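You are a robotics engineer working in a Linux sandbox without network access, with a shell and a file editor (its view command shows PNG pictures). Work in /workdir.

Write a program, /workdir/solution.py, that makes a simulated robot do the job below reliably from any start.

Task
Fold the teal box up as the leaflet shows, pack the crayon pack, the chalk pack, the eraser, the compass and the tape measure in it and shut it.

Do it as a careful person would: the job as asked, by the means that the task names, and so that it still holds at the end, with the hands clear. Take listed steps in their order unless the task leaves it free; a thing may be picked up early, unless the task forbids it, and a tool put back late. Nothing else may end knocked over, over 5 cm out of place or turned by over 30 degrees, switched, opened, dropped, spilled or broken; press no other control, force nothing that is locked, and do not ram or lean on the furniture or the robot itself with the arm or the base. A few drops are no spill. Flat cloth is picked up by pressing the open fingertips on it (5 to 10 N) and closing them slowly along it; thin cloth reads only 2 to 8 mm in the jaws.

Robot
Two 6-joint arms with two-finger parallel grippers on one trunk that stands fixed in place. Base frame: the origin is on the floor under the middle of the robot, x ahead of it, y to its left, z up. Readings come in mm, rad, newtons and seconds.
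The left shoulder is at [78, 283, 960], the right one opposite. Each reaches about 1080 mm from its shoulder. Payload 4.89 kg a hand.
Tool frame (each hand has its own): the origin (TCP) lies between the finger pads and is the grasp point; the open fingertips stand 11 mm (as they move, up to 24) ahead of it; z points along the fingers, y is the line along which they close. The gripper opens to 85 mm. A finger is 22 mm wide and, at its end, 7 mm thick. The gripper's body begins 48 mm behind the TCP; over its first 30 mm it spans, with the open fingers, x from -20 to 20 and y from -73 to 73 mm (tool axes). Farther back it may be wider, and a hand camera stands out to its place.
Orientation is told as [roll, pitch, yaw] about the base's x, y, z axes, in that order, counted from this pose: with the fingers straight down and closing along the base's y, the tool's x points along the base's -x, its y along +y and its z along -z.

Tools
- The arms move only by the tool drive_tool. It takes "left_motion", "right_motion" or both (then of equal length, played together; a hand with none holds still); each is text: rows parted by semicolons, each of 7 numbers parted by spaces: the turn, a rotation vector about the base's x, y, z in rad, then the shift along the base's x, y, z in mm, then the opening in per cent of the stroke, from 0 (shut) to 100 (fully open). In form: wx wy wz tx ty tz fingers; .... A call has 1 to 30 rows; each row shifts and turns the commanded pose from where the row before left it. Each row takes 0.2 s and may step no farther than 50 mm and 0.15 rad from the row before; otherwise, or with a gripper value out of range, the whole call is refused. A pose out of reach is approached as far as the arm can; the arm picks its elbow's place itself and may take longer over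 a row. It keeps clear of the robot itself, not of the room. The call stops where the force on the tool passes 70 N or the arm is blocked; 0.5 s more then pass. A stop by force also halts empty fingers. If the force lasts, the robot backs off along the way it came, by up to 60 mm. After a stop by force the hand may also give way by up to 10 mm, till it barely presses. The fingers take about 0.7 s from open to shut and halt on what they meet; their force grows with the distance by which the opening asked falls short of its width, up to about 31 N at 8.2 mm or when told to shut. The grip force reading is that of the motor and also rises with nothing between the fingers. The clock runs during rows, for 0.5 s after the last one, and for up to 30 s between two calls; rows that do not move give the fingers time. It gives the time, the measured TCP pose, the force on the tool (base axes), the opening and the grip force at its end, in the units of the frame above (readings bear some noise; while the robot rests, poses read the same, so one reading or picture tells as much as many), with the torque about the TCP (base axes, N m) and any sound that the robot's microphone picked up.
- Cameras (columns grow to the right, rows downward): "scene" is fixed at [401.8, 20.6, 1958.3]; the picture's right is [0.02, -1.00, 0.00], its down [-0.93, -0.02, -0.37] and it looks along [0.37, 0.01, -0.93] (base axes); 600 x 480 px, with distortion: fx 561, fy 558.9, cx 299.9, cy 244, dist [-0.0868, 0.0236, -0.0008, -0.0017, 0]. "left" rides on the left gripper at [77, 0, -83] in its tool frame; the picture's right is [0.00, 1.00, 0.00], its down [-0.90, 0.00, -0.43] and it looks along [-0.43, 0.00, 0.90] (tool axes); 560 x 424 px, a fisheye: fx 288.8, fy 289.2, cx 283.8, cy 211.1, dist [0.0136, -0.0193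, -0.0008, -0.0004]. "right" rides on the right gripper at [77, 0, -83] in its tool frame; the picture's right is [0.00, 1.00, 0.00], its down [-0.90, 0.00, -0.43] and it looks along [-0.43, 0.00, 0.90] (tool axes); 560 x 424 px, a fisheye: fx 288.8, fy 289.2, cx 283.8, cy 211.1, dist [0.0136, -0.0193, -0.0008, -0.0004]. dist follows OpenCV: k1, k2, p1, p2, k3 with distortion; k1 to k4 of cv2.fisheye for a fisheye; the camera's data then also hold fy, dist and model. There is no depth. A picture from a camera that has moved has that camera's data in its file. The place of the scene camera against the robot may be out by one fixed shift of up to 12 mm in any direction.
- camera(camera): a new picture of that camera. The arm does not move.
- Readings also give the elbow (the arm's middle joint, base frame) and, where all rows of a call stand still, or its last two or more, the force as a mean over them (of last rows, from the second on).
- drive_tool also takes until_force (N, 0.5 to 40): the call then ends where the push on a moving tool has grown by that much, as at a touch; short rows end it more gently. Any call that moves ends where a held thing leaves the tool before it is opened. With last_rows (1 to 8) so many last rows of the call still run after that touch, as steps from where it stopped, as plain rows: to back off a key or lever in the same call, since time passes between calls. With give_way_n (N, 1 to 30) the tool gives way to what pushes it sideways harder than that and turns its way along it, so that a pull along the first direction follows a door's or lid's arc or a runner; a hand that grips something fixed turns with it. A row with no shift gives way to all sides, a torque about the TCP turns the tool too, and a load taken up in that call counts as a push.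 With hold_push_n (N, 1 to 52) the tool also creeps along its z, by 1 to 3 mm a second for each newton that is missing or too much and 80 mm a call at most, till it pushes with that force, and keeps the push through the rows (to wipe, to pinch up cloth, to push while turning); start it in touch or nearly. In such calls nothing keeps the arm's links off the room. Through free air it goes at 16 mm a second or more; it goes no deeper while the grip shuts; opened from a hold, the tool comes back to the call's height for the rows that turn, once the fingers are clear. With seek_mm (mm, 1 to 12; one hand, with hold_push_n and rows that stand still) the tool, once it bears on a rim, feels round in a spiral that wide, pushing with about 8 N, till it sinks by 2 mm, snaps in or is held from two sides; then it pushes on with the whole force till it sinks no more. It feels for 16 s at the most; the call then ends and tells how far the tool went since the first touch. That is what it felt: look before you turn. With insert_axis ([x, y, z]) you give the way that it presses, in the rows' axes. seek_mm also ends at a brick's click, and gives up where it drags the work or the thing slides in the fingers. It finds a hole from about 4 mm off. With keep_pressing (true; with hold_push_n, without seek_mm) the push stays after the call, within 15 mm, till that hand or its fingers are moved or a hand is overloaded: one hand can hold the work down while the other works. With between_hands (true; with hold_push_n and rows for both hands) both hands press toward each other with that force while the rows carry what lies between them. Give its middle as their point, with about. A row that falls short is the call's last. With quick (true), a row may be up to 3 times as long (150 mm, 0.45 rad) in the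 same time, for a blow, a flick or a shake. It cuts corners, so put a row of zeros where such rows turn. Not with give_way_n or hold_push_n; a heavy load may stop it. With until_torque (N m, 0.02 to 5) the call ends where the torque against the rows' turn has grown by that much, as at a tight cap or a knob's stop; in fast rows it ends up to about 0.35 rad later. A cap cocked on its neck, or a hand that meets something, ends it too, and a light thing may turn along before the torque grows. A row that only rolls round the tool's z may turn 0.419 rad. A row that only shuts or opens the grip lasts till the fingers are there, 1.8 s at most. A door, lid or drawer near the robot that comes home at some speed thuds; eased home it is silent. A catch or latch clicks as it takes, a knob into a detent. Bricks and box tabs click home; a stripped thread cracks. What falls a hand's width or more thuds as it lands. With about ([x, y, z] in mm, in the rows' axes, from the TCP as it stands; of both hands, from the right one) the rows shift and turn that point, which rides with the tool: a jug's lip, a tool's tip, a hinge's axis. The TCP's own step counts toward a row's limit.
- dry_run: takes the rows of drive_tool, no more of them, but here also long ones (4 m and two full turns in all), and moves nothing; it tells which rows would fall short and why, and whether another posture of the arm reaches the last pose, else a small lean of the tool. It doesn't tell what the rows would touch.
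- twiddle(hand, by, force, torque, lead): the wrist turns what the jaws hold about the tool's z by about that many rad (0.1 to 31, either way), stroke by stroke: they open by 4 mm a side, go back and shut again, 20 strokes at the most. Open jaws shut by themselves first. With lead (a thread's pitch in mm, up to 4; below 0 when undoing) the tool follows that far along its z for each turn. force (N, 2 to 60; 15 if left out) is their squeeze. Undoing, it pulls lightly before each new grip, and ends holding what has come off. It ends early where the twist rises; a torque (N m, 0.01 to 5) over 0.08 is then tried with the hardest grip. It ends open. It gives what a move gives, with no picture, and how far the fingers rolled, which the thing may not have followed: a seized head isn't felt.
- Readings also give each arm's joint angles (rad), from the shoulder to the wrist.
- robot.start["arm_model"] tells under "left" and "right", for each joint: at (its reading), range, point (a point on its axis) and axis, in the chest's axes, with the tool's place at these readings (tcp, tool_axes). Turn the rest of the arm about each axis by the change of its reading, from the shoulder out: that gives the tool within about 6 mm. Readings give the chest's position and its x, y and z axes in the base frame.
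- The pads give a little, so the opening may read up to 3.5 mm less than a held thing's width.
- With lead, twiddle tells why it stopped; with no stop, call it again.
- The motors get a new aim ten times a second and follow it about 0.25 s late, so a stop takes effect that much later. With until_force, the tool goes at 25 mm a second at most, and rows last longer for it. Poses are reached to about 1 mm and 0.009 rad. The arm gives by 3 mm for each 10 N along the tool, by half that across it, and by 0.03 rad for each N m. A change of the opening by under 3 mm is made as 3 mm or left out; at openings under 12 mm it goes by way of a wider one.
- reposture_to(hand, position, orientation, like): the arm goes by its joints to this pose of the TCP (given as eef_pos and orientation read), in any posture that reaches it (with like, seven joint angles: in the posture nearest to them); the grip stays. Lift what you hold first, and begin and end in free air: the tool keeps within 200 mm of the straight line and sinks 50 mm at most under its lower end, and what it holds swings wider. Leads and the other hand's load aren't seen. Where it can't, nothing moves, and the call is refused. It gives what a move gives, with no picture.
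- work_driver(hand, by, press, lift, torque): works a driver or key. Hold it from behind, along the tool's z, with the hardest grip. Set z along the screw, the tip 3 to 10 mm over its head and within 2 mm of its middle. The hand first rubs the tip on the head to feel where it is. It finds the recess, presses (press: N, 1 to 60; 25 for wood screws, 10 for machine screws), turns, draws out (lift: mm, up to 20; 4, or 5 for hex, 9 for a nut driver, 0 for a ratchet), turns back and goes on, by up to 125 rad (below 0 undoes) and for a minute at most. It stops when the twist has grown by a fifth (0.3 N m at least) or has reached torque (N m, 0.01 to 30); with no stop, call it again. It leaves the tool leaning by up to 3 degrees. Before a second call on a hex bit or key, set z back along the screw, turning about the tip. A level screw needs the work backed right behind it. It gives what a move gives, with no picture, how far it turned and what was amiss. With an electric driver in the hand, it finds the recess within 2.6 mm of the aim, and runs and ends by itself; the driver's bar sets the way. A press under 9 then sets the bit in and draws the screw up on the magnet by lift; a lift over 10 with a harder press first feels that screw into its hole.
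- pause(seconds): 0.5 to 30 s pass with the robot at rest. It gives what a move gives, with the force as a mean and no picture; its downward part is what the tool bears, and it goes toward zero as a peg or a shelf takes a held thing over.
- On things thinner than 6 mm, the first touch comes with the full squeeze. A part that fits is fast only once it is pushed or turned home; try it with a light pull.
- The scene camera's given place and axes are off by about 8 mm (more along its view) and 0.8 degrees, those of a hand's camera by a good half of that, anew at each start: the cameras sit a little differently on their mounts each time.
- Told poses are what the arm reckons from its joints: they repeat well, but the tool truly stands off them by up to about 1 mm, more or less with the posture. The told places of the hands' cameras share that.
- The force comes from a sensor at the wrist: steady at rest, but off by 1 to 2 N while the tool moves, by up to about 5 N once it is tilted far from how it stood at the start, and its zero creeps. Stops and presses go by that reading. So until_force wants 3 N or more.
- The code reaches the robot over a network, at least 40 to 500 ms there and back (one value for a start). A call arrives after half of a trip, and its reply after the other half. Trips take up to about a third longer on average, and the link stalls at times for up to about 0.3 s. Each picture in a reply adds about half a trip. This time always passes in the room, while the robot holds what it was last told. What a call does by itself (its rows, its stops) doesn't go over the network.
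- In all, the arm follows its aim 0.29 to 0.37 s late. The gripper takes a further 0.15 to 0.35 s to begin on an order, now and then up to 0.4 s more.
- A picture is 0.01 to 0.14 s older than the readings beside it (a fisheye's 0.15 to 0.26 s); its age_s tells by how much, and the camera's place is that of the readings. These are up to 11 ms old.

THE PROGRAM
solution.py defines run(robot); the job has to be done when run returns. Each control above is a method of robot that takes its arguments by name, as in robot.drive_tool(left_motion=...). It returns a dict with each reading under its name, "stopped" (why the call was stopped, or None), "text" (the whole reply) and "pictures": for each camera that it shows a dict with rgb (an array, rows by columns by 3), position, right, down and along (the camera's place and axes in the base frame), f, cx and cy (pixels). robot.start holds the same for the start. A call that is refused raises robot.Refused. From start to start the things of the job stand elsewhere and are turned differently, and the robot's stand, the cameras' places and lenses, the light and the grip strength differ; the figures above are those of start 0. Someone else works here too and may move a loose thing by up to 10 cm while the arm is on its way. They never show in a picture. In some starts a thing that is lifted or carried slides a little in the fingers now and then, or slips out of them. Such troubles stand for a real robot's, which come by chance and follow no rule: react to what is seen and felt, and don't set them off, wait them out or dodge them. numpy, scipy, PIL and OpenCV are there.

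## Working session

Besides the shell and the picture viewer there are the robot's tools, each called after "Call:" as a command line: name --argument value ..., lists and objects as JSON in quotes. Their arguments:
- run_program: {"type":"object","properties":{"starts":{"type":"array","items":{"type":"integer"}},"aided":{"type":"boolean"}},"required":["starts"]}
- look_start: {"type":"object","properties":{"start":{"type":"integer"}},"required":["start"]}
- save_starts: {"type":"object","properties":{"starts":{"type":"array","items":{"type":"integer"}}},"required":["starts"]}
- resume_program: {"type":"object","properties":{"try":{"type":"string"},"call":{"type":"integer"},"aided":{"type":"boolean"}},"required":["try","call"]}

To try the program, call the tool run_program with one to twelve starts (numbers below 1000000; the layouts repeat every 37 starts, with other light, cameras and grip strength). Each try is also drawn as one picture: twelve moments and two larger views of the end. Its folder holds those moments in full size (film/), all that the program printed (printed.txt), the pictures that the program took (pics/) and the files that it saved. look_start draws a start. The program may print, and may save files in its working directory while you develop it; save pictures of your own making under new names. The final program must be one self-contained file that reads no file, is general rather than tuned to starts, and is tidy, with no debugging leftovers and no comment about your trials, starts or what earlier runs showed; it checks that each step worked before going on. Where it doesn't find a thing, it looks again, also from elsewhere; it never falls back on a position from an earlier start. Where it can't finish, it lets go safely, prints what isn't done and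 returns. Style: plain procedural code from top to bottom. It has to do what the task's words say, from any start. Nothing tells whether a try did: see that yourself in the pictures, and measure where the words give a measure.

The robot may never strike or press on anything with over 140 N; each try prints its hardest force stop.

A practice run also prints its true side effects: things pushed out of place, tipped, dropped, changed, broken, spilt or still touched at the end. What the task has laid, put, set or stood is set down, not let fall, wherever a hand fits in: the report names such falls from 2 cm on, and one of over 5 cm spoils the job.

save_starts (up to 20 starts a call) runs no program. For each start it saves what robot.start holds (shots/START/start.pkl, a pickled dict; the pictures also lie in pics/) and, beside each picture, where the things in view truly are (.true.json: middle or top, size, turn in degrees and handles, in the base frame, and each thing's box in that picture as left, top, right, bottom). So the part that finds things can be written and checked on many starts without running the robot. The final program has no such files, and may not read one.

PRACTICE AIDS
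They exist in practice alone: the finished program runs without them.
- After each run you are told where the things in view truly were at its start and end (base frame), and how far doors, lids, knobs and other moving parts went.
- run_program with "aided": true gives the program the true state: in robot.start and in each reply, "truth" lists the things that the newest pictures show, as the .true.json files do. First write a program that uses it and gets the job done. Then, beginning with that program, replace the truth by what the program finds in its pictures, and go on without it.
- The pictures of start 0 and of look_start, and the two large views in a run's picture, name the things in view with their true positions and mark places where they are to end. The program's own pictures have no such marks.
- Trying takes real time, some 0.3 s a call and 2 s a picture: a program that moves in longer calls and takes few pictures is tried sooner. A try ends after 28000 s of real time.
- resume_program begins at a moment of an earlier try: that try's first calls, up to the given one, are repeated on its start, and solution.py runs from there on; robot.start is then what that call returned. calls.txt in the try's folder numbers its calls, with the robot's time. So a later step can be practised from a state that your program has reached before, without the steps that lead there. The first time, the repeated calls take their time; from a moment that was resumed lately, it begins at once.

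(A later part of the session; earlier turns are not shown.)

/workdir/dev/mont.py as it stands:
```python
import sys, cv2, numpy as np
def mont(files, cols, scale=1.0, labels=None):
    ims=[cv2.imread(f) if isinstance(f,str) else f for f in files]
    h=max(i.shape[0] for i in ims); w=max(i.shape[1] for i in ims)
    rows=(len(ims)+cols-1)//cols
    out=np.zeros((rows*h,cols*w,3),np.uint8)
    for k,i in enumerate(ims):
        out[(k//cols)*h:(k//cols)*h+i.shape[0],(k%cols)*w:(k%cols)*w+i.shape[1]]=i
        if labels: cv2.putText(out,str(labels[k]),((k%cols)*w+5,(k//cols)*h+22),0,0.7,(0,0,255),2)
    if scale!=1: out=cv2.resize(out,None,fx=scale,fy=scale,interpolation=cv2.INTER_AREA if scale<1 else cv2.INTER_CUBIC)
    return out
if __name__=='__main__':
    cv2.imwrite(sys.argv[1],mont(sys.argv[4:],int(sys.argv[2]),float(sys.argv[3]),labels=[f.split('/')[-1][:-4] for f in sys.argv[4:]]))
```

View /workdir/runs/075_start76/film.png

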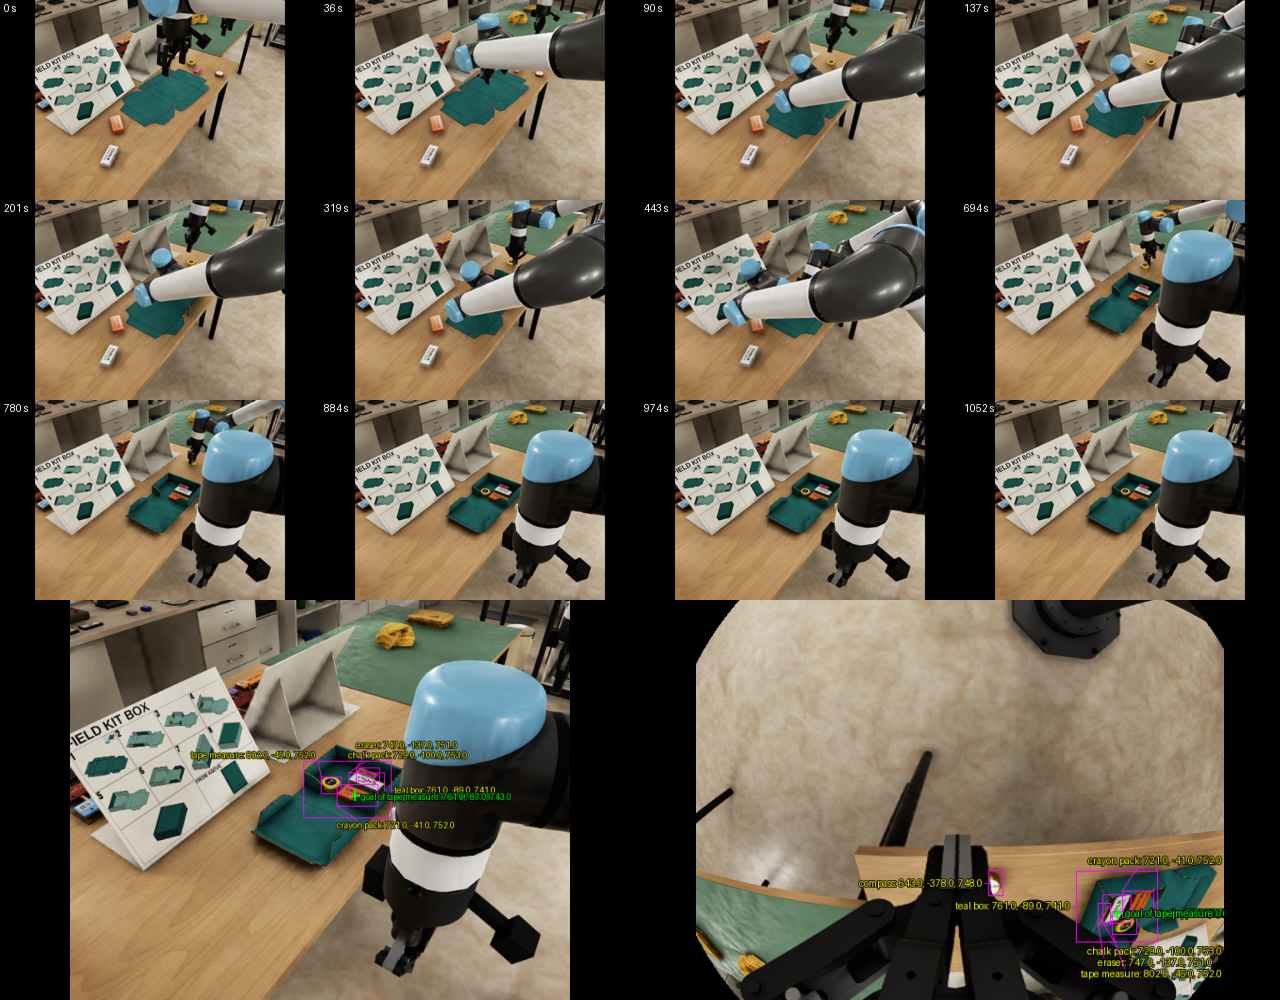

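```bash
cd /workdir && cat src/e_look.py src/i_run.py && cat dev/P.py && ls dev && sed -n 345,400p runs/075_start76/calls.txt | cut -c1-150
```

```text
# ---------------------------------------------------------------- looking

def snap(camera):
    return prepare(S.robot.camera(camera=camera)["pictures"][camera], camera)


def view(hand, stop, height=0):
    """A picture from a waypoint in free air."""
    go(hand, raised(S.aim[hand], height), raised(stop, height), stop, stop)
    if np.linalg.norm(pose(hand)[0] - stop[0]) > 1.2:
        settle(hand)
    return snap(hand)


def merit(pic, q):
    found, expected = agreement(pic, q, 3)
    return 1.5 * found - 0.5 * expected


def fit_box(pic, q, doubts):
    """The box as a picture shows it, or None. doubts: for some folds, the angles that they may have."""
    spread = {"x": 8, "y": 8, "yaw": 2, **{name: 3 for name in PANELS if q[name] != 0}, **dict.fromkeys(doubts, 8)}
    if doubts:
        q = {**q, **{name: np.mean(span) for name, span in doubts.items() if not span[0] <= q[name] <= span[-1]}}
        q = fit([pic], q, {"x": 8, "y": 8, "yaw": 2}, (10, 5, 3))
    for _ in range(1 + (len(doubts) > 1)):
        for name, angles in doubts.items():
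            q = max(({**q, name: float(angle)} for angle in angles), key=lambda guess: merit(pic, guess))
    q = fit([pic], q, spread, (5, 4, 3, 2) if doubts else (12, 7, 4, 3, 2))
    found, expected = agreement(pic, q)
    return q if found > max(40, 0.6 * expected) else None


def look(hand, v, *cases, height=110):
    """Measure where the box is and how it is folded, from above the given v; look further if it has moved.

    Each case is one way that the box may be folded, given as the doubts of fit_box.
    """
    def best(start):
        starts = [dict(start, y=start["y"] + dy) for dy in ((0, -18, 18) if len(cases) > 2 else (0,))]
        fits = [fit_box(pic, q, doubts) for q in starts for doubts in cases or [{}]]
        return max(filter(None, fits), key=lambda q: merit(pic, q), default=None)

    for u, dv, z in ((-15, 0, 215), (-50, 30 if hand == S.back else -30, 260)):
        pic = view(hand, tip((u, v + dv, z), lean(hand, 10, -5)), height)
        q = best(S.box) or best(search(pic, S.box, 130, S.box["yaw"] + np.arange(-30, 31, 4))[1])
        if q:
            S.box = q
            return pic
    raise Trouble("the box is not to be seen as it should be")


def unsure(q, **spread):
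    """The spread for fitting a thing; a round thing's yaw does not show."""
    return {"x": 8, "y": 8, **spread, **({} if is_round(q) else {"yaw": 10})}


def sightings(pic, guess, reach):
    """For each way that a thing can lie, where a picture may show it within reach of the guess; the best first."""
    finds = []
    for lie in range(len(THINGS[guess["name"]])):
        q = dict(guess, lie=lie, pitch=0.0, roll=0.0)
        score, q = search(pic, q, reach, [0] if is_round(q) else range(0, 180, 10))
        if score > 0.1:
            q = fit([pic], q, unsure(q), (4, 2) if pic["camera"] == "scene" else (9, 5, 3))
            finds.append(dict(q, score=score * 0.8 ** lie))
    return sorted(finds, key=lambda q: -q["score"])


def find_thing(pic, guess, reach):
    return next((q for q in sightings(pic, guess, reach) if q["score"] > 0.2), None)


def measure(pics, guess):
    """The full pose of a thing, which may lean on something, from pictures of it; None if they do not agree."""
    def share(q):
        found, expected = np.sum([agreement(pic, q) for pic in pics], 0)
        return found / (expected + 4)

    finds = []
    for lie in range(len(THINGS[guess["name"]])):
        for roll, pitch in ((0, 0), (25, 0), (-25, 0), (0, 20), (0, -20)):
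            q = dict(guess, lie=lie, roll=roll, pitch=pitch, z=guess["z"] + (abs(roll) + abs(pitch)) / 2.5)
            yaws = range(0, 180, 15) if is_round(guess) and not is_round(q) else [q["yaw"]]
            q = fit(pics, search(pics[0], q, 16, yaws)[1], unsure(q, z=12), (20, 10))
            finds.append(fit(pics, q, unsure(q, z=10, pitch=12, roll=12), (10, 6, 4, 3)))
    q = max(finds, key=share)
    under = frame(q)[1]
    ground = 3.0 * np.isfinite(cast(S.box, under + (1, 2, 300), under[None])[0][0])
    level = fit(pics, dict(q, z=ground, pitch=0.0, roll=0.0), unsure(q), (6, 4, 3))
    if (tilt(q) < 8 and abs(q["z"] - ground) < 4.5) or share(level) > share(q) - 0.03:
        q = level
    return q if share(q) > 0.5 else None


def survey(pic, name):
    """Look for a thing all over the part of the table that the arms reach; far from the box it is less likely."""
    finds = [find_thing(pic, place(name, 790, y), 240) for y in (-460, 0, 460)]
    return max(filter(None, finds), key=lambda q: q["score"] - max(0, apart(q, S.box) - 580) / 600, default=None)


def find_blank():
    """Find the flat box, and by it learn how the cameras really sit."""
    S.mounts = {}
    for _ in range(3):
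        park()
        scene = snap("scene")
        score, q = search(scene, {**place("box", 800, 0), **dict.fromkeys(PANELS, 0.0)}, 320, range(0, 360, 6))
        if score > 0.6:
            break
    else:
        raise Trouble("the flat box was not found")
    q = fit([scene], q, {"x": 20, "y": 20, "yaw": 5}, (6, 4, 2))
    q["mirror"] = 1 if abs(wrap(q["yaw"])) < 90 else -1
    q["yaw"] = wrap(q["yaw"], 180)
    S.back, S.front = HANDS[::q["mirror"]]
    S.box = dict(q, x=min(q["x"], 770), yaw=0.0)
    pics = []
    for hand, v, side in ((S.front, -60, -1), (S.back, 150, 1)):
        for point, axes in (((-15, v, 215), lean(hand, 10, -5)), ((-10, v + 50, 150), lean(hand, 0, -5, -80)),
                            ((-10, v, 110), lean(hand, 10, -5)), ((-10, v - 50, 150), lean(hand, 0, -5, 80))):
            pics.append(view(hand, tip(point, axes)))
        aside(hand)
    q = search(pics[0], q, 130, q["yaw"] + np.arange(-30, 31, 3))[1]
    spread = {(hand, i): s for hand in HANDS for i, s in enumerate([4, 4, 5, 0.4, 0.4, 0.4, 1.5, 1.5])}
    q = fit(pics, {**q, **dict.fromkeys(spread, 0.0)}, {**spread, "x": 20, "y": 20, "yaw": 5}, (16, 12, 8, 5, 3, 2, 2))
    if any(found < 0.6 * expected for found, expected in (agreement(pic, q) for pic in pics)):
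        raise Trouble("the hands' pictures of the flat box do not agree")
    S.mounts = {key: q.pop(key) for key in spread}
    S.box = q
    seen = search(scene, q, 60, [q["yaw"]])[1]
    S.mounts.update({("scene", 6): q["x"] - seen["x"], ("scene", 7): q["y"] - seen["y"]})
    spread = {("scene", i): s for i, s in enumerate([6, 6, 12, 0.5, 0.5, 0.8])}
    seen = fit([scene], {**q, **dict.fromkeys(spread, 0.0)}, spread, (6, 4, 2))
    S.mounts.update({key: seen[key] for key in spread})
    for name in THINGS:
        S.things[name] = survey(scene, name)
    places = np.array([(each["x"], each["y"]) for each in (q, *S.things.values()) if each])
    S.stretch = places.min(0), places.max(0)
    for hand in HANDS:
        settle(hand)


# ---------------------------------------------------------------- the job

def lay_out():
    find_blank()
    S.work = choose_place()
    square_up()


def any_angle(*folds):
    return [dict.fromkeys(folds, range(-32, 116, 4))]


# Each step, the ways that the box may be folded after it has gone wrong, and the v from which to look at that.
STEPS = [("finding the box and sliding it into reach", lay_out, [], 0),
         ("folding the sides", fold_sides, any_angle("far side", "near side"), -20),
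         ("folding the ears", fold_all_ears, any_angle(*[name for name in PANELS if name.endswith(" ear")]), -20),
         ("rolling the front wall over", fold_front, any_angle("front wall", "wall top", "inner wall"), -90),
         ("folding the lid's wings and flap", fold_wings_and_flap, any_angle("far wing", "near wing", "flap"), 270),
         ("packing", pack_all, [], 0),
         ("shutting the lid", shut_lid, LID_RESTS, -60)]


def withdraw():
    """Set down what is held, let go and take the hands away; the one that holds the box down goes last."""
    S.carrying = False
    for hand in sorted(HANDS, key=lambda hand: hand == S.holder):
        try:
            settle(hand)
            point, axes, asked = S.aim[hand]
            opening = S.reply[hand + "_opening"]
            if asked == 0 and opening > 12:
                go(hand, (np.append(point[:2], TABLE + 15), axes, 0), until_force=5)
            if asked == 0 and opening > 1.5:
                go(hand, *[(*S.aim[hand][:2], min(85, opening + 12))] * 3)
            if hand == S.holder:
                let_go(hand)
            go(hand, *[backed(S.aim[hand], 40)] * 3, step=8)
            settle(hand)
            park(hand)
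        except (Trouble, S.robot.Refused) as why:
            print(f"The {hand} hand did not come away freely: {why}.")
    S.holder = None


def regroup(step, cases, v):
    """After a step has gone wrong, see how things stand and make room for another try."""
    if step is not lay_out:
        take_stock()
        look(S.front if v < 50 else S.back, v, *cases, height=240)
        if step not in (pack_all, shut_lid):
            clear_away()


def begin(robot):
    S.robot, S.reply, S.mounts, S.clicks, S.carrying, S.holder = robot, robot.start, {}, 0, False, None
    S.box, S.things, S.laid = place("box", 0, 0), dict.fromkeys(THINGS), set()
    S.aim = {hand: (*pose(hand), 85) for hand in HANDS}


def manage(title, step, cases, v):
    """Do a step, in up to four tries. Tells whether it is done."""
    for attempt in range(4):
        S.attempt = attempt
        try:
            if attempt:
                regroup(step, cases, v)
            step()
            return True
        except (Trouble, S.robot.Refused) as why:
            print(f"Trouble in {title}: {why}.")
            withdraw()
    return False


def run(robot):
    begin(robot)
    for number, step in enumerate(STEPS):
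        if not manage(*step):
            print("Not done:", "; ".join(title for title, *_ in STEPS[number:]))
            return
    park()
    print("The box is folded, packed and shut.")
import glob,pickle,json,time
exec(''.join(open(f).read() for f in sorted(glob.glob('/workdir/src/[a-y]_*.py'))))
np.set_printoptions(precision=2,suppress=True,linewidth=200)
S.mounts={}; S.things={}
def upg(q): return q and {**place("",0,0),**q}
import sys; sys.path.insert(0,'/workdir/dev')
from mont import mont
TN={'far side':'right side','near side':'left side','far front ear':'right front ear','near front ear':'left front ear','far back ear':'right back ear','near back ear':'left back ear','far wing':'right lid wing','near wing':'left lid wing','flap':'lid flap'}
def flat(x,y,yaw): return dict({n:0. for n in PANELS},name='box',x=x,y=y,z=0.,yaw=yaw,mirror=1,pitch=0.,roll=0.,lie=0)
def draw(pic,q,k=2,reach=3):
    im=cv2.resize(np.clip(255*(pic['rgb'][...,::-1]/255.)**.7,0,255).astype(np.uint8),None,fx=k,fy=k,interpolation=cv2.INTER_CUBIC)
    for qq in (q if isinstance(q,list) else [q]):
        i,px,out=outline(pic,qq); e=edges(pic,qq,px,out,reach)
        for p,o,d in zip(px,out,e):
            c=tuple(int(round(x)) for x in (p+.5)*k-.5); cv2.circle(im,c,1 if k<2 else 2,(0,0,255) if not abs(d)<2 else (0,255,255) if abs(d)>.7 else (0,255,0),-1)
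    return im
def load(f):
    p=json.load(open(f[:-4]+'.json')); p['rgb']=cv2.imread(f)[...,::-1].copy(); return prepare(p,f[:-4].split('_')[-1])

def case(run,n):
    """picture, prior, doubts, result and truth of a logged fit"""
    d='/workdir/runs/'+run.strip('/')
    q,doubts,r,mounts,now,*pos=pickle.load(open(f'{d}/fit_{n:03d}.pkl','rb')); S.mounts=mounts
    pics=[f for f in sorted(glob.glob(d+'/pics/*t.json')) if not f.split('/')[-1].startswith('000')]
    if pos: f=[f for f in pics if json.load(open(f))['position']==list(pos[0][0]) and json.load(open(f))['age_s']==pos[0][1]][0]
    else: f=pics[8+sorted(glob.glob(d+'/fit_*.pkl')).index(f'{d}/fit_{n:03d}.pkl')]
    return load(f[:-5]+'.png'),upg(q),doubts,upg(r),now
def true_q(q,now):
    q=dict(q)
    for n in PANELS:
        m=n.replace('far','X').replace('near','far').replace('X','near') if q['mirror']<0 else n
        t=now.get('teal box '+TN.get(m,m))
        if t and 'now' in t: q[n]=t['now']
    return q

def dcase(run,n):
    d=sorted(glob.glob('/workdir/runs/'+run))[-1]
    box,name,things,mounts,now,pos=pickle.load(open(f'{d}/fit_{n:03d}d.pkl','rb')); S.mounts=mounts; S.box=upg(box); S.things={k:upg(v) for k,v in things.items()}
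    f=[f for f in sorted(glob.glob(d+'/pics/*t.json'))[::-1] if (lambda j:j['position']==list(pos[0]) and j['age_s']==pos[1])(json.load(open(f)))][0]
    return load(f[:-5]+'.png'),name,now
def drops():
    import re
    for f in sorted(glob.glob('/workdir/runs/061*/log.txt')):
        for l in open(f):
            m=re.match(r'DROP (.*) \[(\d+), (\d+), (\d+)\]',l)
            if m: yield f.split('/')[-2],m[1],[int(x) for x in m.groups()[1:]]
def bright(pic): return np.clip(255*(pic['rgb'][...,::-1]/255.)**.75,0,255).astype(np.uint8)
P.py
__pycache__
avg.py
b
cam.py
debug.py
drops.pkl
edge.py
extra_drop2.py
extra_harness.py
extra_old_drop.py
geo.py
h
kin.py
l
lib.py
mont.py
room.py
scenes.pkl
st.py
sub.py
top.py
zoom.py
345 697.6 s drive_tool
346 698.7 s drive_tool
347 702.5 s drive_tool
348 702.5 s camera
349 706.9 s drive_tool
350 706.9 s camera
351 709.9 s drive_tool
352 710.0 s camera
353 713.4 s drive_tool
354 713.5 s camera
355 715.3 s drive_tool
356 715.4 s camera
357 722.4 s drive_tool
358 723.7 s drive_tool
359 726.7 s drive_tool
360 728.6 s drive_tool
361 732.3 s drive_tool
362 735.8 s drive_tool
363 739.7 s drive_tool
364 743.1 s drive_tool
365 744.2 s drive_tool
366 746.9 s drive_tool
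367 747.0 s camera
368 750.4 s drive_tool
369 750.4 s camera
370 753.9 s drive_tool
371 754.0 s camera
372 755.7 s drive_tool
373 755.8 s camera
374 759.7 s drive_tool
375 761.0 s drive_tool
376 763.9 s drive_tool
377 765.8 s drive_tool
378 769.7 s drive_tool
379 773.1 s drive_tool
380 777.0 s drive_tool
381 780.5 s drive_tool
382 782.0 s drive_tool
383 783.1 s drive_tool
384 786.0 s drive_tool
385 786.1 s camera
386 789.4 s drive_tool
387 789.5 s camera
388 792.9 s drive_tool
389 793.0 s camera
390 794.8 s drive_tool
391 794.9 s camera
392 800.3 s drive_tool
393 801.6 s drive_tool
394 804.5 s drive_tool
395 806.2 s drive_tool
396 807.6 s drive_tool
397 808.7 s drive_tool
398 812.4 s drive_tool
399 812.5 s camera
400 816.8 s drive_tool
```

```bash
cd /workdir && P=runs/075_start76/pics; python dev/mont.py v/m76.png 3 0.9 $P/002_scene.png $P/005_right.png $P/366_right.png $P/369_right.png $P/371_right.png $P/373_right.png $P/380_right.png $P/382_right.png $P/384_right.png
```

```text
(no output)
```

View /workdir/v/m76.png

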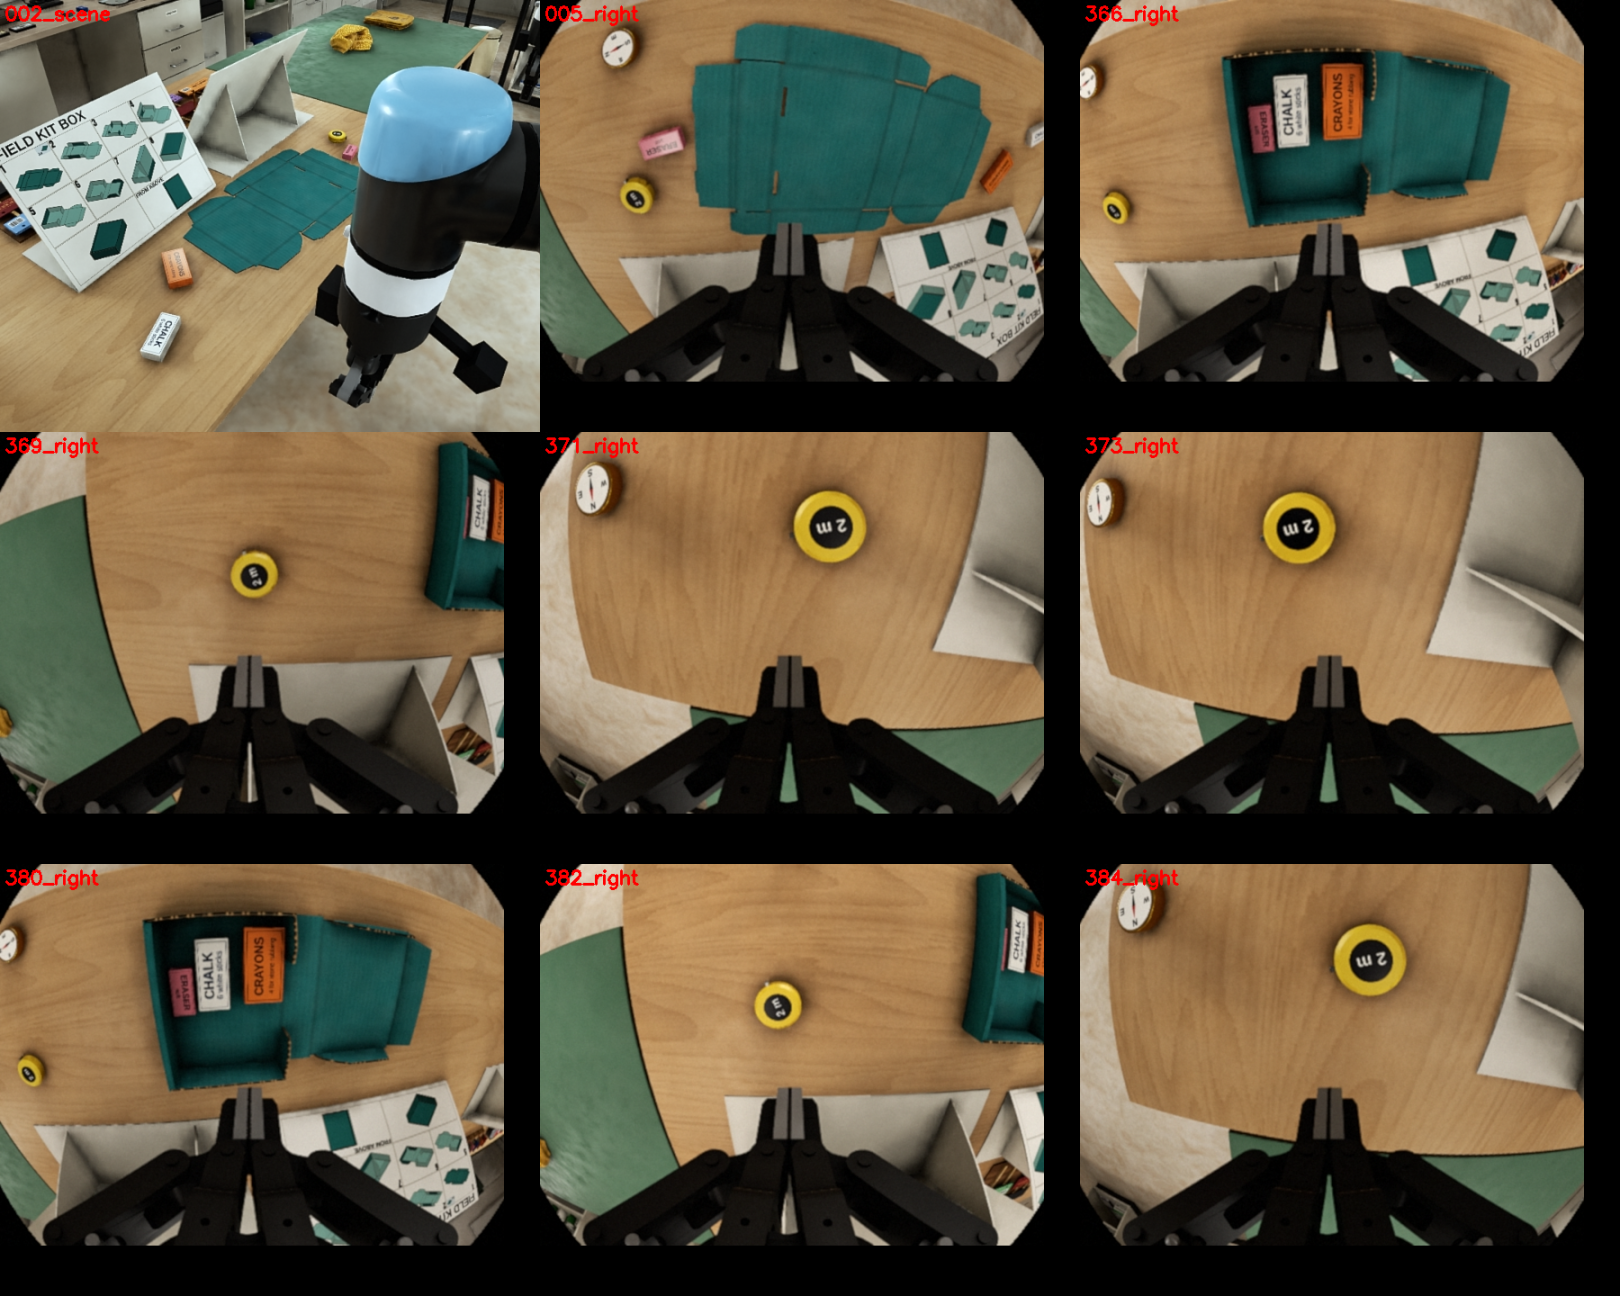

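```bash
cd /workdir && cat dev/geo.py | head -40; cat dev/b; cat dev/sub.py; ls runs | tail -80 | tr '\n' ' '; nproc; sed -n 1,200p src/d_move.py
```

```text
import json,pickle,numpy as np,collections
def truth(i):
    T={}
    for c in ('scene','left','right'):
        for t in json.load(open(f'/workdir/shots/{i}/pics/000_{c}.true.json'))['things']: T[t['name']]=t
    return T
if __name__=='__main__':
    acc=collections.defaultdict(lambda:collections.defaultdict(list))
    for i in range(37):
        T=truth(i); b=T['teal box inside']; 
        a=np.radians(b['yaw'])
        c=np.array(b['top'][:2])
        if 'teal box lid flap' in T:
            d=np.array(T['teal box lid flap']['centre'][:2])-c; a=np.arctan2(d[1],d[0])-np.pi/2
        R=np.array([[np.cos(a),np.sin(a)],[-np.sin(a),np.cos(a)]])
        for n,t in T.items():
            if n.startswith('teal'):
                for k in ('centre','pivot'):
                    if k in t: acc[n][k].append(np.r_[R@(np.array(t[k][:2])-c),t[k][2]])
                if 'handles' in t: acc[n]['h'].append(np.r_[R@(np.array(t['handles'][0][:2])-c),0])
                if 'axis' in t: acc[n]['axis'].append(np.r_[R@np.array(t['axis'][:2]),0]); acc[n]['so'].append(t['shut_open'])
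    for n in acc:
        print(n,len(acc[n]['centre']),{k:np.round(np.median(v,0),1).tolist() for k,v in acc[n].items() if len(v)})
    print(truth(1))
#!/bin/bash
# b [final | LAST [RESUME pickle]]
cd /workdir; cat src/[a-y]_*.py > solution.py
if [ "$1" != final ]; then cat dev/debug.py >> solution.py; echo "LAST=${1:-9}; RESUME='${2:+/workdir/runs/$2}'" >> solution.py; [ -f dev/extra.py ] && cat dev/extra.py >> solution.py; fi
python3 -m pyflakes solution.py 2>/dev/null | grep -v redefinition; python3 -c "import runpy; runpy.run_path('solution.py')"
def sub(f,a,b,n=1):
    f='/workdir/'+f; s=open(f).read(); assert s.count(a)==n,(f,a,s.count(a)); open(f,'w').write(s.replace(a,b))
def cut(f,a,b,new):
    f='/workdir/'+f; s=open(f).read(); i=s.index(a); j=s.index(b,i) if b else len(s); open(f,'w').write(s[:i]+new+s[j:])
063_start27 063_start28 063_start29 064_start0 064_start2 064_start3 064_start30 064_start31 064_start32 064_start33 064_start34 064_start35 064_start36 064_start4 064_start5 065_start3 066_start37 066_start38 066_start39 066_start40 066_start41 066_start42 066_start43 066_start44 066_start45 066_start46 066_start47 066_start48 067_start49 067_start50 067_start51 067_start52 067_start53 067_start54 067_start55 067_start56 067_start57 067_start58 068_start58 069_start58 070_start59 070_start60 070_start61 070_start62 070_start63 070_start64 070_start65 070_start66 070_start67 070_start68 070_start69 070_start70 071_start51 071_start59 072_start51 073_start59 074_start104 074_start105 074_start71 074_start72 074_start73 074_start75 074_start81 074_start82 074_start83 074_start84 074_start88 074_start96 075_start74 075_start76 075_start77 075_start78 075_start79 075_start80 075_start85 075_start86 075_start87 075_start89 075_start90 075_start91 2
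# ---------------------------------------------------------------- moving

def pose(hand):
    """The hand's measured place and axes, corrected so that both arms agree."""
    offset = [S.mounts.get((hand, 6), 0), S.mounts.get((hand, 7), 0), 0]
    axes = Rotation.from_euler("xyz", S.reply[hand + "_orientation"]).as_matrix() @ DOWN
    return np.add(S.reply[hand + "_eef_pos"], offset), axes


def force(hand):
    """The force on the hand, in the box's axes."""
    return S.reply[hand + "_ft_force"] @ frame(S.box)[0]


def settle(hand):
    S.aim[hand] = (*pose(hand), S.aim[hand][2])


def other(hand):
    return HANDS[hand == "left"]


def shoulder(hand):
    """Where the arm's first axis stands."""
    return np.array([60, 420 if hand == "left" else -420, 960])


def heading(vector):
    return np.degrees(np.arctan2(vector[1], vector[0]))


def twist(hand, stop):
    """How far the wrist is turned at a waypoint."""
    return wrap(heading(-stop[1][:, 0]) - heading(stop[0] - shoulder(hand)))


def spare(hand, point, axes):
    """By how much the arm could stretch beyond this pose."""
    wrist = point - 242 * axes[:, 2] - shoulder(hand)
    out = np.hypot(*wrist[:2])
    slant = np.arctan2(axes[:2, 2] @ wrist[:2] / out, -axes[2, 2])
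    return 817 - np.hypot(np.sqrt(max(0, out ** 2 - 134 ** 2)) - 100 * np.cos(slant), wrist[2] - 100 * np.sin(slant))


def eased(hand, stop):
    """The waypoint, leaning about the fingertips toward the shoulder as far as the arm's length demands."""
    point, axes, width = stop
    end, hinge = point + 22 * axes[:, 2], np.cross(point - shoulder(hand), Z)
    for degrees in range(40):
        if spare(hand, point, axes) > (10 if degrees else 6):
            break
        axes = turn(hinge / np.linalg.norm(hinge)) @ axes
        point = end - 22 * axes[:, 2]
    return point, axes, width


def plan(ways, step):
    """For each hand, the rows that take it through its waypoints, and the aim after each row."""
    rows, last = {hand: [] for hand in ways}, dict(S.aim)
    for stops in zip(*[[eased(hand, stop) for stop in ways[hand]] for hand in ways]):
        legs = {hand: (stop[0] - last[hand][0], Rotation.from_matrix(stop[1] @ last[hand][1].T).as_rotvec(), stop[2])
                for hand, stop in zip(ways, stops)}
        count = 1 + int(max(max(np.linalg.norm(d) / step, np.linalg.norm(w) / 0.145) for d, w, _ in legs.values()))
        for hand, (shift, spin, width) in legs.items():
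            for _ in range(count):
                last[hand] = last[hand][0] + shift / count, turn(np.degrees(spin) / count) @ last[hand][1], width
                row = " ".join(f"{x:.5f}" for x in (*spin / count, *shift / count, width / 0.85))
                rows[hand].append((row, last[hand]))
    return rows


def move(ways, step=45, **options):
    """Take each hand through its waypoints (place, axes, opening). Tells why it stopped early, if it did."""
    for _ in range(60):
        rows = plan(ways, step)
        S.reply = S.robot.drive_tool(**{hand + "_motion": ";".join(row for row, _ in rows[hand][:30]) for hand in ways},
                                     **options)
        text, stopped = S.reply["text"], S.reply["stopped"]
        S.clicks += text.count("click")
        early = re.search(r"(?:stopped in|as the arm can:) row (\d+)", text)
        for hand in ways:
            done = int(early[1]) if early else min(30, len(rows[hand]))
            S.aim[hand] = rows[hand][done - 1][1]
            if early or stopped or "hold_push_n" in options:
                settle(hand)
        if stopped and not ("left the tool" in stopped or "as was asked" in stopped):
            raise Trouble(stopped)
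        if stopped and (S.carrying or options):
            return stopped
        ways = {hand: [stop for _, stop in rows[hand][done - bool(stopped):]] for hand in ways}
        if not any(ways.values()):
            return None
    raise Trouble("an arm does not get where it should")


def go(hand, *stops, **options):
    return move({hand: stops}, **options)


def wait(seconds):
    if seconds >= 0.5:
        S.reply = S.robot.pause(seconds=seconds)


def lean(hand, own=0, away=0, yaw=0):
    """Tool axes in the box frame, the wrist leaning to the hand's own side and away from the robot."""
    return turn([own if hand == S.front else -own, away, 0]) @ turn(Z * yaw) @ DOWN


def ahead(width):
    """How far the fingertips stand ahead of the TCP at an opening."""
    return np.interp(width, [0, 20, 40, 60, 85], [24.5, 24, 22, 18.5, 11])


def tip(point, axes, width=0, pad=0, q=None):
    """The waypoint that puts the fingertips at a point of the box (or of q); with pad, that pad's tip."""
    q = q or S.box
    rot, origin = frame(q)
    return origin + rot @ (point - axes @ (0, pad * width / 2, ahead(width))), rot @ axes * (1, q["mirror"], 1), width


def touch(point, axes, *ways, q=None):
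    """The waypoint at which the shut fingertips reach just up to a point, along each of the given ways."""
    return tip(point - sum(n * (11 * abs(n @ axes[:, 0]) + 6 * abs(n @ axes[:, 1])) for n in ways), axes, q=q)


def shifted(stop, by, width=None):
    return stop[0] + frame(S.box)[0] @ by, stop[1], stop[2] if width is None else width


def raised(stop, height=110):
    return shifted(stop, Z * max(0, TABLE + height - stop[0][2]))


def backed(stop, by):
    return stop[0] - stop[1][:, 2] * by, *stop[1:]


def travel(hand, stop, height, step=45):
    """Go up and across to above a waypoint, turning the wrist the way round that it can."""
    start, end = raised(shifted(S.aim[hand], Z * 20), height), raised(stop, height)
    spin = np.diff([twist(hand, p) + heading(p[0] - shoulder(hand)) for p in (start, end)])[0]
    middle = (start[0] + end[0]) / 2, turn(Z * spin / 2) @ start[1], end[2]
    go(hand, shifted(S.aim[hand], Z * 20), start, middle, end, end, step=step)


def feel_down(stops):
    """Lower hands to their waypoints, slowly from the height at which a loose thing could be in the way."""
    low = max(TABLE + 28 - backed(stop, -ahead(stop[2]))[0][2] for stop in stops.values())
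    if low > 0:
        move({hand: [shifted(stop, Z * low)] * 2 for hand, stop in stops.items()})
        if move({hand: [stop] for hand, stop in stops.items()}, until_force=12):
            raise Trouble("something lies in the way")


def enter(hand, first, *stops, height=110):
    """Go up, across at that height and down to the first waypoint; once there, on through the others."""
    go(hand, raised(S.aim[hand], height), raised(first, height))
    feel_down({hand: first})
    go(hand, *[first] * (4 if stops else 1), *stops)


def press(hand, push):
    """Press straight down with that force, till the hand is moved again."""
    for _ in range(3):
        go(hand, *[S.aim[hand]] * 6, hold_push_n=push, keep_pressing=True, insert_axis=[0, 0, -1])
        if force(hand)[2] > 0.7 * push:
            S.holder = hand
            return
    raise Trouble("the box could not be held down")


def hold(hand, point, push, own=30):
    """Pin the box to the table with the shut fingers, till the hand is moved again."""
    axes = lean(hand, own)
    enter(hand, touch(point + Z * 2, axes, -Z), height=max(110, point[2] + 70))
    press(hand, push)


def let_go(hand, height=130):
    S.holder = None
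    go(hand, shifted(S.aim[hand], Z * 25), shifted(S.aim[hand], Z * 45))
    settle(hand)
    go(hand, raised(S.aim[hand], height))


def aside(hand, height=200):
    """Take a hand out of the other's way."""
    enter(hand, tip((-60, 360 if hand == S.back else -260, height), lean(hand, 10)), height=height)


def park(*hands):
    """Take these hands, or both, well out of the way and out of the scene camera's view."""
    homes = {hand: np.array([400, shoulder(hand)[1], 1000]) for hand in hands or HANDS}
    ways = {hand: [raised(S.aim[hand], 240), (home, DOWN, 0)]
            for hand, home in homes.items() if np.linalg.norm(S.aim[hand][0] - home) > 5}
    if ways:
        move(ways)
```

```bash
cd /workdir && cat src/f_fold.py
```

```text
# ---------------------------------------------------------------- folding

# The far half of the flat box's outline, and of the room that the fingers need round it.
BLANK = [(96, -181), (103, -134), (150, -134), (150, 127), (138, 250), (97, 266), (81, 306)]
ELBOW_ROOM = [(16, -210), (16, -181), *BLANK[:3], (180, -45), (180, 45), (150, 127), (170, 190), (170, 235),
              *BLANK[4:], (16, 306), (16, 338)]


def clearance(q, half, points):
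    """How far the points keep from an outline round the box, given by its far half."""
    rot, origin = frame(q)
    ring = (np.vstack([half, np.array(half[::-1]) * (-1, 1)]) @ rot[:2, :2].T + origin[:2]).astype(np.float32)
    return min((-cv2.pointPolygonTest(ring, (float(x), float(y)), True) for x, y, _ in points), default=99)


def between(a, b, t):
    return {**a, **{key: a[key] + (b[key] - a[key]) * t for key in ("x", "y", "yaw")}}


def choose_place():
    """Where to fold: square to the robot, in reach of both arms, with room for the fingers all round."""
    points = bodies()

    def worth(q):
        way = min(clearance(between(S.box, q, t), BLANK, points) for t in (0.3, 0.6))
        return min(clearance(q, ELBOW_ROOM, points), way + 8, 22) - abs(q["y"] * q["mirror"] + 30) / 25 + q["x"] / 8

    return max((dict(S.box, x=min(S.box["x"], 770 - 0.3 * max(0, y - 50)) - back, y=y * S.box["mirror"], yaw=0.0)
                for y in range(-130, 121, 5) for back in (0, 10, 20)), key=worth)


def drag(goal):
    """Take the flat box by its two ends, between a fingertip of each hand, and slide it to the goal."""
    count = 3 + int(np.hypot(goal["x"] - S.box["x"], goal["y"] - S.box["y"]) / 12 + abs(goal["yaw"] - S.box["yaw"]) / 3)
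    way = [between(S.box, goal, t) for t in np.linspace(0, 1, count)]
    ends = {S.front: [(-25, -178), (0, -178), (25, -178), (56, -181), (86, -178), (122, -133.7)],
            S.back: [(-25, 306.5), (0, 306.5), (25, 306.5), (50, 306.5), (70, 306.5), (117, 256)]}

    def worth(hand, u, v):
        spots = [(frame(q)[0] @ (u, v + 9 * np.sign(v), 0) + frame(q)[1])[:2] for q in way]
        free = np.linalg.norm(bodies()[:, None, :2] - spots, axis=2).min(initial=30)
        return free - max(0, 20 - spare(hand, np.append(spots[0], TABLE + 22), DOWN)) - abs(u) / 20

    def stop(hand, q, gap, z):
        u, v = chosen[hand]
        return touch(np.array([u, v + gap * np.sign(v), z]), lean(hand, 0, -12), -V * np.sign(v), -Z, q=q)

    chosen = {hand: max(ends[hand], key=lambda end: worth(hand, *end)) for hand in HANDS}
    move({hand: [raised(S.aim[hand]), stop(hand, S.box, 5, 90)] for hand in HANDS})
    feel_down({hand: stop(hand, S.box, 5, 6) for hand in HANDS})
    move({hand: [*[stop(hand, S.box, 5, z) for z in (3.5, 2, 0.5, -1, -2, -2)], stop(hand, S.box, 0, -2),
                 *[stop(hand, q, -3.5, -2) for q in (way[0], *way, goal, goal)]] for hand in HANDS})
    S.box = between(S.box, goal, 1)
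    move({hand: [stop(hand, S.box, 3, z) for z in (-1, 1, 15, 105)] for hand in HANDS})


def square_up():
    """Bring the box to its working place."""
    for _ in range(5):
        off = np.hypot(S.box["x"] - S.work["x"], S.box["y"] - S.work["y"])
        if off < 6 and abs(S.box["yaw"]) < 2:
            return
        drag(S.work)
        look(S.front, -60)
    if off > 20 or abs(S.box["yaw"]) > 8:
        raise Trouble("the box could not be slid into reach")


def pin(hand, u, v, push, own, seen_from):
    """Hold the box down with one hand, and look with the other where that has left it."""
    for _ in range(3):
        before = S.box
        hold(hand, np.array([u, v, 3]), push, own)
        look(other(hand), seen_from)
        if apart(S.box, before) < 15:
            return
        let_go(hand)
        look(other(hand), seen_from)
        if S.box["inner wall"] < 5:
            square_up()
    raise Trouble("the box does not stay in place")


def relieve(hand):
    """If this hand holds the box down, take it away."""
    if S.holder == hand:
        let_go(hand)
        aside(hand)


def pin_floor(hand):
    """Have this hand hold the box's floor down, unless it does so already."""
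    relieve(other(hand))
    if S.holder is None and hand == S.front:
        pin(hand, 0, -15, 25, 30, 120)
    elif S.holder is None:
        pin(hand, 0, 45, 30, 35, -60)


def pry(hand, crease, out, length, axes, deepest, push=23):
    """Start the crease of a flat panel: press on its edge and take the edge up by friction."""
    def at(r, z):
        return touch(crease + out * r + Z * z, axes, -out, -Z)

    enter(hand, at(length + 6, 5))
    zero = force(hand)
    go(hand, *[at(length + 6, z) for z in (3, 1.5, 0, -1, -2, -2)])
    low = max(deepest, min(0, -2 - (4 - (force(hand) - zero)[2]) / 3))
    go(hand, *[at(length + r, low) for r in (6, 6, 2, 0, -2, -4, -6, -8)])
    for _ in range(4):
        missing = push - (force(hand) - zero) @ out
        if missing < 3:
            break
        go(hand, shifted(S.aim[hand], -out * min(5, missing / 2)))
    r, start = length - push / 2.9, S.aim[hand]
    go(hand, *[shifted(start, r * (Z * sin(a) - out * (1 - cos(a)))) for a in np.linspace(6, 54, 9)])
    go(hand, shifted(S.aim[hand], (out * cos(54) + Z * sin(54)) * 16), at(length + 8, 30))


def bend(hand, crease, out, length, axes, start, over, dwell):
    """Get under a panel that stands at the start angle, and bend it well over so that it keeps its fold."""
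    def at(a, ahead=0):
        r = length if a <= 60 else length - 8
        reach = r * cos(a) + 1.5 * sin(a) + (-ahead if a <= 60 else 8 * max(0, cos(a)))
        z = max(0.3, 1.5 + r * sin(a) - 1.5 * cos(a) - (9 if a <= 60 else 0))
        return touch(crease + out * reach + Z * z, axes, -out, -Z)

    first = min(60, max(8, start - 15))
    enter(hand, at(first, -8), *[at(a, 3) for a in (*np.arange(first, 60, 6), *np.linspace(60, over, 9))])
    wait(dwell)
    go(hand, *[at(a) for a in np.linspace(over, 45, 6)], at(45, -8), raised(at(45, -8)))


def fold(hand, name, along, length, axes, wanted, over, dwell, seen_from):
    """Fold a flat panel up till it rests at the wanted angle or more."""
    _, _, crease, out = PANELS[name]
    crease, ears = crease * (1, 1, 0) + along, [n for n in PANELS if PANELS[n][1] == name and "ear" in n.split()]
    # Beyond the table's edge a fingertip finds no support, so later tries keep it from going deep.
    for deepest in (-5, -0.5, 0.3, -1.2, -5):
        if S.box[name] >= wanted:
            return
        if S.box[name] < 12:
            pry(hand, crease, out, length, axes, deepest)
            S.box[name] = 22.0
            look(hand, seen_from)
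            S.box[name] = 22.0
        elif S.box[name] > wanted - 20:
            over, dwell = min(over + 4, 170), dwell * 1.5
        bend(hand, crease, out, length, axes, S.box[name], over, dwell)
        S.box[name] = wanted + 4.0
        look(hand, seen_from, {name: range(0, 112, 4), **{n: range(-36, 1, 4) for n in ears}})
    if S.box[name] < wanted:
        raise Trouble(f"the {name} does not keep its fold")


def fold_sides():
    """The front hand folds the sides, unless the far one is out of its reach; the other holds the floor down."""
    for end, su in SIDES:
        worker = S.back if su > 0 and S.box["y"] * S.box["mirror"] > 10 else S.front
        v, seen_from = (-15, -60) if worker == S.front else (15, 120)
        relieve(worker)
        if S.holder is None and S.box[end + " side"] < 83:
            pin(other(worker), -10, -v, 45 - 5 * S.attempt, 30, seen_from)
        fold(worker, end + " side", V * v, 48.5, lean(worker, 25), 83, 158 + 2 * su, 10, seen_from)


def bend_ear(hand, su, sv, over, dwell):
    """Swing an ear in with the very fingertip, low down and rising, so that its side stays upright."""
    crease = np.array([su * 101.3, -75 if sv < 0 else 71.5, 0])

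    def at(a):
        ear, inward = sv * V * cos(a) - su * U * sin(a), -sv * V * sin(a) - su * U * cos(a)
        axes = lean(hand, 8 + 7 * max(0, sin(a)), 5 * su * cos(a))
        return touch(crease + ear * 42 - inward * 1.5 + Z * np.interp(a, [-20, 70], [20, 27]), axes, inward)

    first = S.box[("far" if su > 0 else "near") + (" front ear" if sv < 0 else " back ear")]
    enter(hand, at(first - 24), *[at(a) for a in np.linspace(first - 10, over, 17)])
    wait(dwell)
    go(hand, *[at(a) for a in np.linspace(over, 60, 5)], raised(at(60)))


def fold_ears(hand):
    """Turn in the two ears on this hand's end of the box."""
    which, sv, over, seen_from = (" front ear", -1, 157, -60) if hand == S.front else (" back ear", 1, 153, 120)
    for attempt in range(4):
        todo = [(end + which, su) for end, su in SIDES if S.box[end + which] < 76]
        if not todo:
            return
        for name, su in todo:
            bend_ear(hand, su, sv, over + 2 * attempt, 3 + 2 * attempt)
            S.box[name] = 86.0
        look(hand, seen_from, {name: range(-32, 115, 4) for name, _ in todo})
    raise Trouble(f"the{which}s do not keep their fold")


def fold_all_ears():
    first = S.holder or S.front
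    for holder in (first, other(first)):
        pin_floor(holder)
        fold_ears(other(holder))


def true_sides():
    """Nudge the sides upright, so that the inner wall fits between them."""
    axes = lean(S.front, 25)
    for _ in range(3):
        todo = [(end, su) for end, su in SIDES if abs(S.box[end + " side"] - 89.5) > 2.5]
        if not todo:
            return
        for end, su in todo:
            way = U * su * (-1 if S.box[end + " side"] < 89.5 else 1)
            wall = np.array([su * 101.8, -5, 36]) - way * 1.2
            stops = [touch(wall - way * gap, axes, way, -Z) for gap in (16, 7, 0, 0, 0, 12)]
            enter(S.front, *stops, raised(stops[-1]))
            S.box[end + " side"] = 89.5
        look(S.front, -60)


def crease_front():
    """Fold the inner wall over while the front wall lies flat, so that its crease is the softer one. Lift by it."""
    def grip(a, width):
        way = S.box["inner wall"] + 0.6 * a
        point = np.array([0, -78.2 - 54.8 * cos(a) - 24 * cos(way), 1.5 + 54.8 * sin(a) + 24 * sin(way)])
        return tip(point, lean(S.front, 90 - way), width)

    fold(S.front, "inner wall", 0, 45, lean(S.front, yaw=90), 64, 150, 2, -90)
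    for _ in range(3):
        enter(S.front, shifted(grip(0, 40), Z * 35), grip(0, 40), *[grip(0, 0)] * 3)
        go(S.front, *[grip(a, 0) for a in (10, 20, 30, 40, 50, 58, 58, 58, 45, 32)])
        go(S.front, grip(32, 40))
        go(S.front, shifted(S.aim[S.front], Z * 50))
        S.box["front wall"] = 25.0
        look(S.front, -90, {"front wall": range(0, 50, 4)})
        if S.box["front wall"] > 8:
            return
    raise Trouble("the front wall could not be lifted")


def jaws(v, z, width, own):
    """The front hand's waypoint near the front wall's far end, with the tip of its outer pad at v and z."""
    return tip((75, v, z), lean(S.front, own), width, -1)


def roll_over():
    """Raise the front wall with the outer finger; curl the inner wall over the ears and down with the other."""
    rise = [jaws(-78.2 - 43 * cos(a) - 1.5 * sin(a), 1.5 + 43 * sin(a), 70, 38 + a / 10)
            for a in (17, 30, 45, 60, 75, 94, 94)]
    enter(S.front, jaws(-142, 14, 70, 40), *rise, height=130)
    for width, own, z in ((62, 47, 44), (54, 47, 44), (47, 47, 44), (41, 44, 39), (37, 38, 35), (33, 30, 31),
                          (28, 22, 29), (23, 14, 28), (18, 7, 22), (14, 0, 14)):
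        go(S.front, (*S.aim[S.front][:2], width))
        go(S.front, jaws(-80 + own / 15, z, width, own))


def bear_down(hand, push):
    """Lower a hand that rests on something, step by step, till it presses with that force."""
    for _ in range(7):
        missing = push - force(hand)[2]
        if missing > 2:
            go(hand, shifted(S.aim[hand], -Z * min(9, missing / 1.6)))


def press_home():
    """Press on the rolled wall's top with one hand, and pinch it square with the other till the tabs click."""
    def pinch(width, rows=3):
        go(S.front, *[(*jaws(-79.7, 14, 9, 0)[:2], width)] * rows)

    def over(v):
        return touch((-50, v, 56), lean(S.back, 19, -14), -Z, V)

    pinch(0)
    let_go(S.back, 110)
    S.clicks = 0
    go(S.back, shifted(over(-67.5), Z * 30))
    for push, v in ((26, -67.5), (32, -66), (22, -68), (38, -64.5)):
        go(S.back, over(v))
        pinch(0, 8)
        for width in (13, 0) * 4:
            if not S.clicks:
                bear_down(S.back, push)
                pinch(width)
        if S.clicks:
            pinch(60)
            bear_down(S.back, 45)
            break
    let_go(S.back)
    pinch(60)
    go(S.front, raised(S.aim[S.front], 130))
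    aside(S.back)


def fold_front():
    fast = {"front wall": 89.5, "wall top": 92.0, "inner wall": 87.5, "far front ear": 89.5, "near front ear": 89.5}
    sprung = {"front wall": 52.0, "wall top": 38.0, "inner wall": 83.0}
    pin_floor(S.back)
    true_sides()
    if S.box["front wall"] <= 8:
        crease_front()
    for _ in range(3):
        roll_over()
        press_home()
        S.box.update(fast if S.clicks else sprung)
        pic = look(S.front, -60)
        if merit(pic, {**S.box, **fast}) > merit(pic, {**S.box, **sprung}):
            S.box.update(fast)
            return
        S.box.update(sprung)
        pin_floor(S.back)
        true_sides()
    raise Trouble("the tabs are not in their slots")


def fold_wings_and_flap():
    pin(S.front, 0, 160, 40, 35, 270)
    for end, su in SIDES:
        fold(S.back, end + " wing", V * 212, 40.5, lean(S.back, 25), 92.5, 166.5 + 1.5 * su, 8, 270)
    fold(S.back, "flap", 0, 40.5, lean(S.back, yaw=-90), 33, 90, 0, 270)
    let_go(S.front)
```

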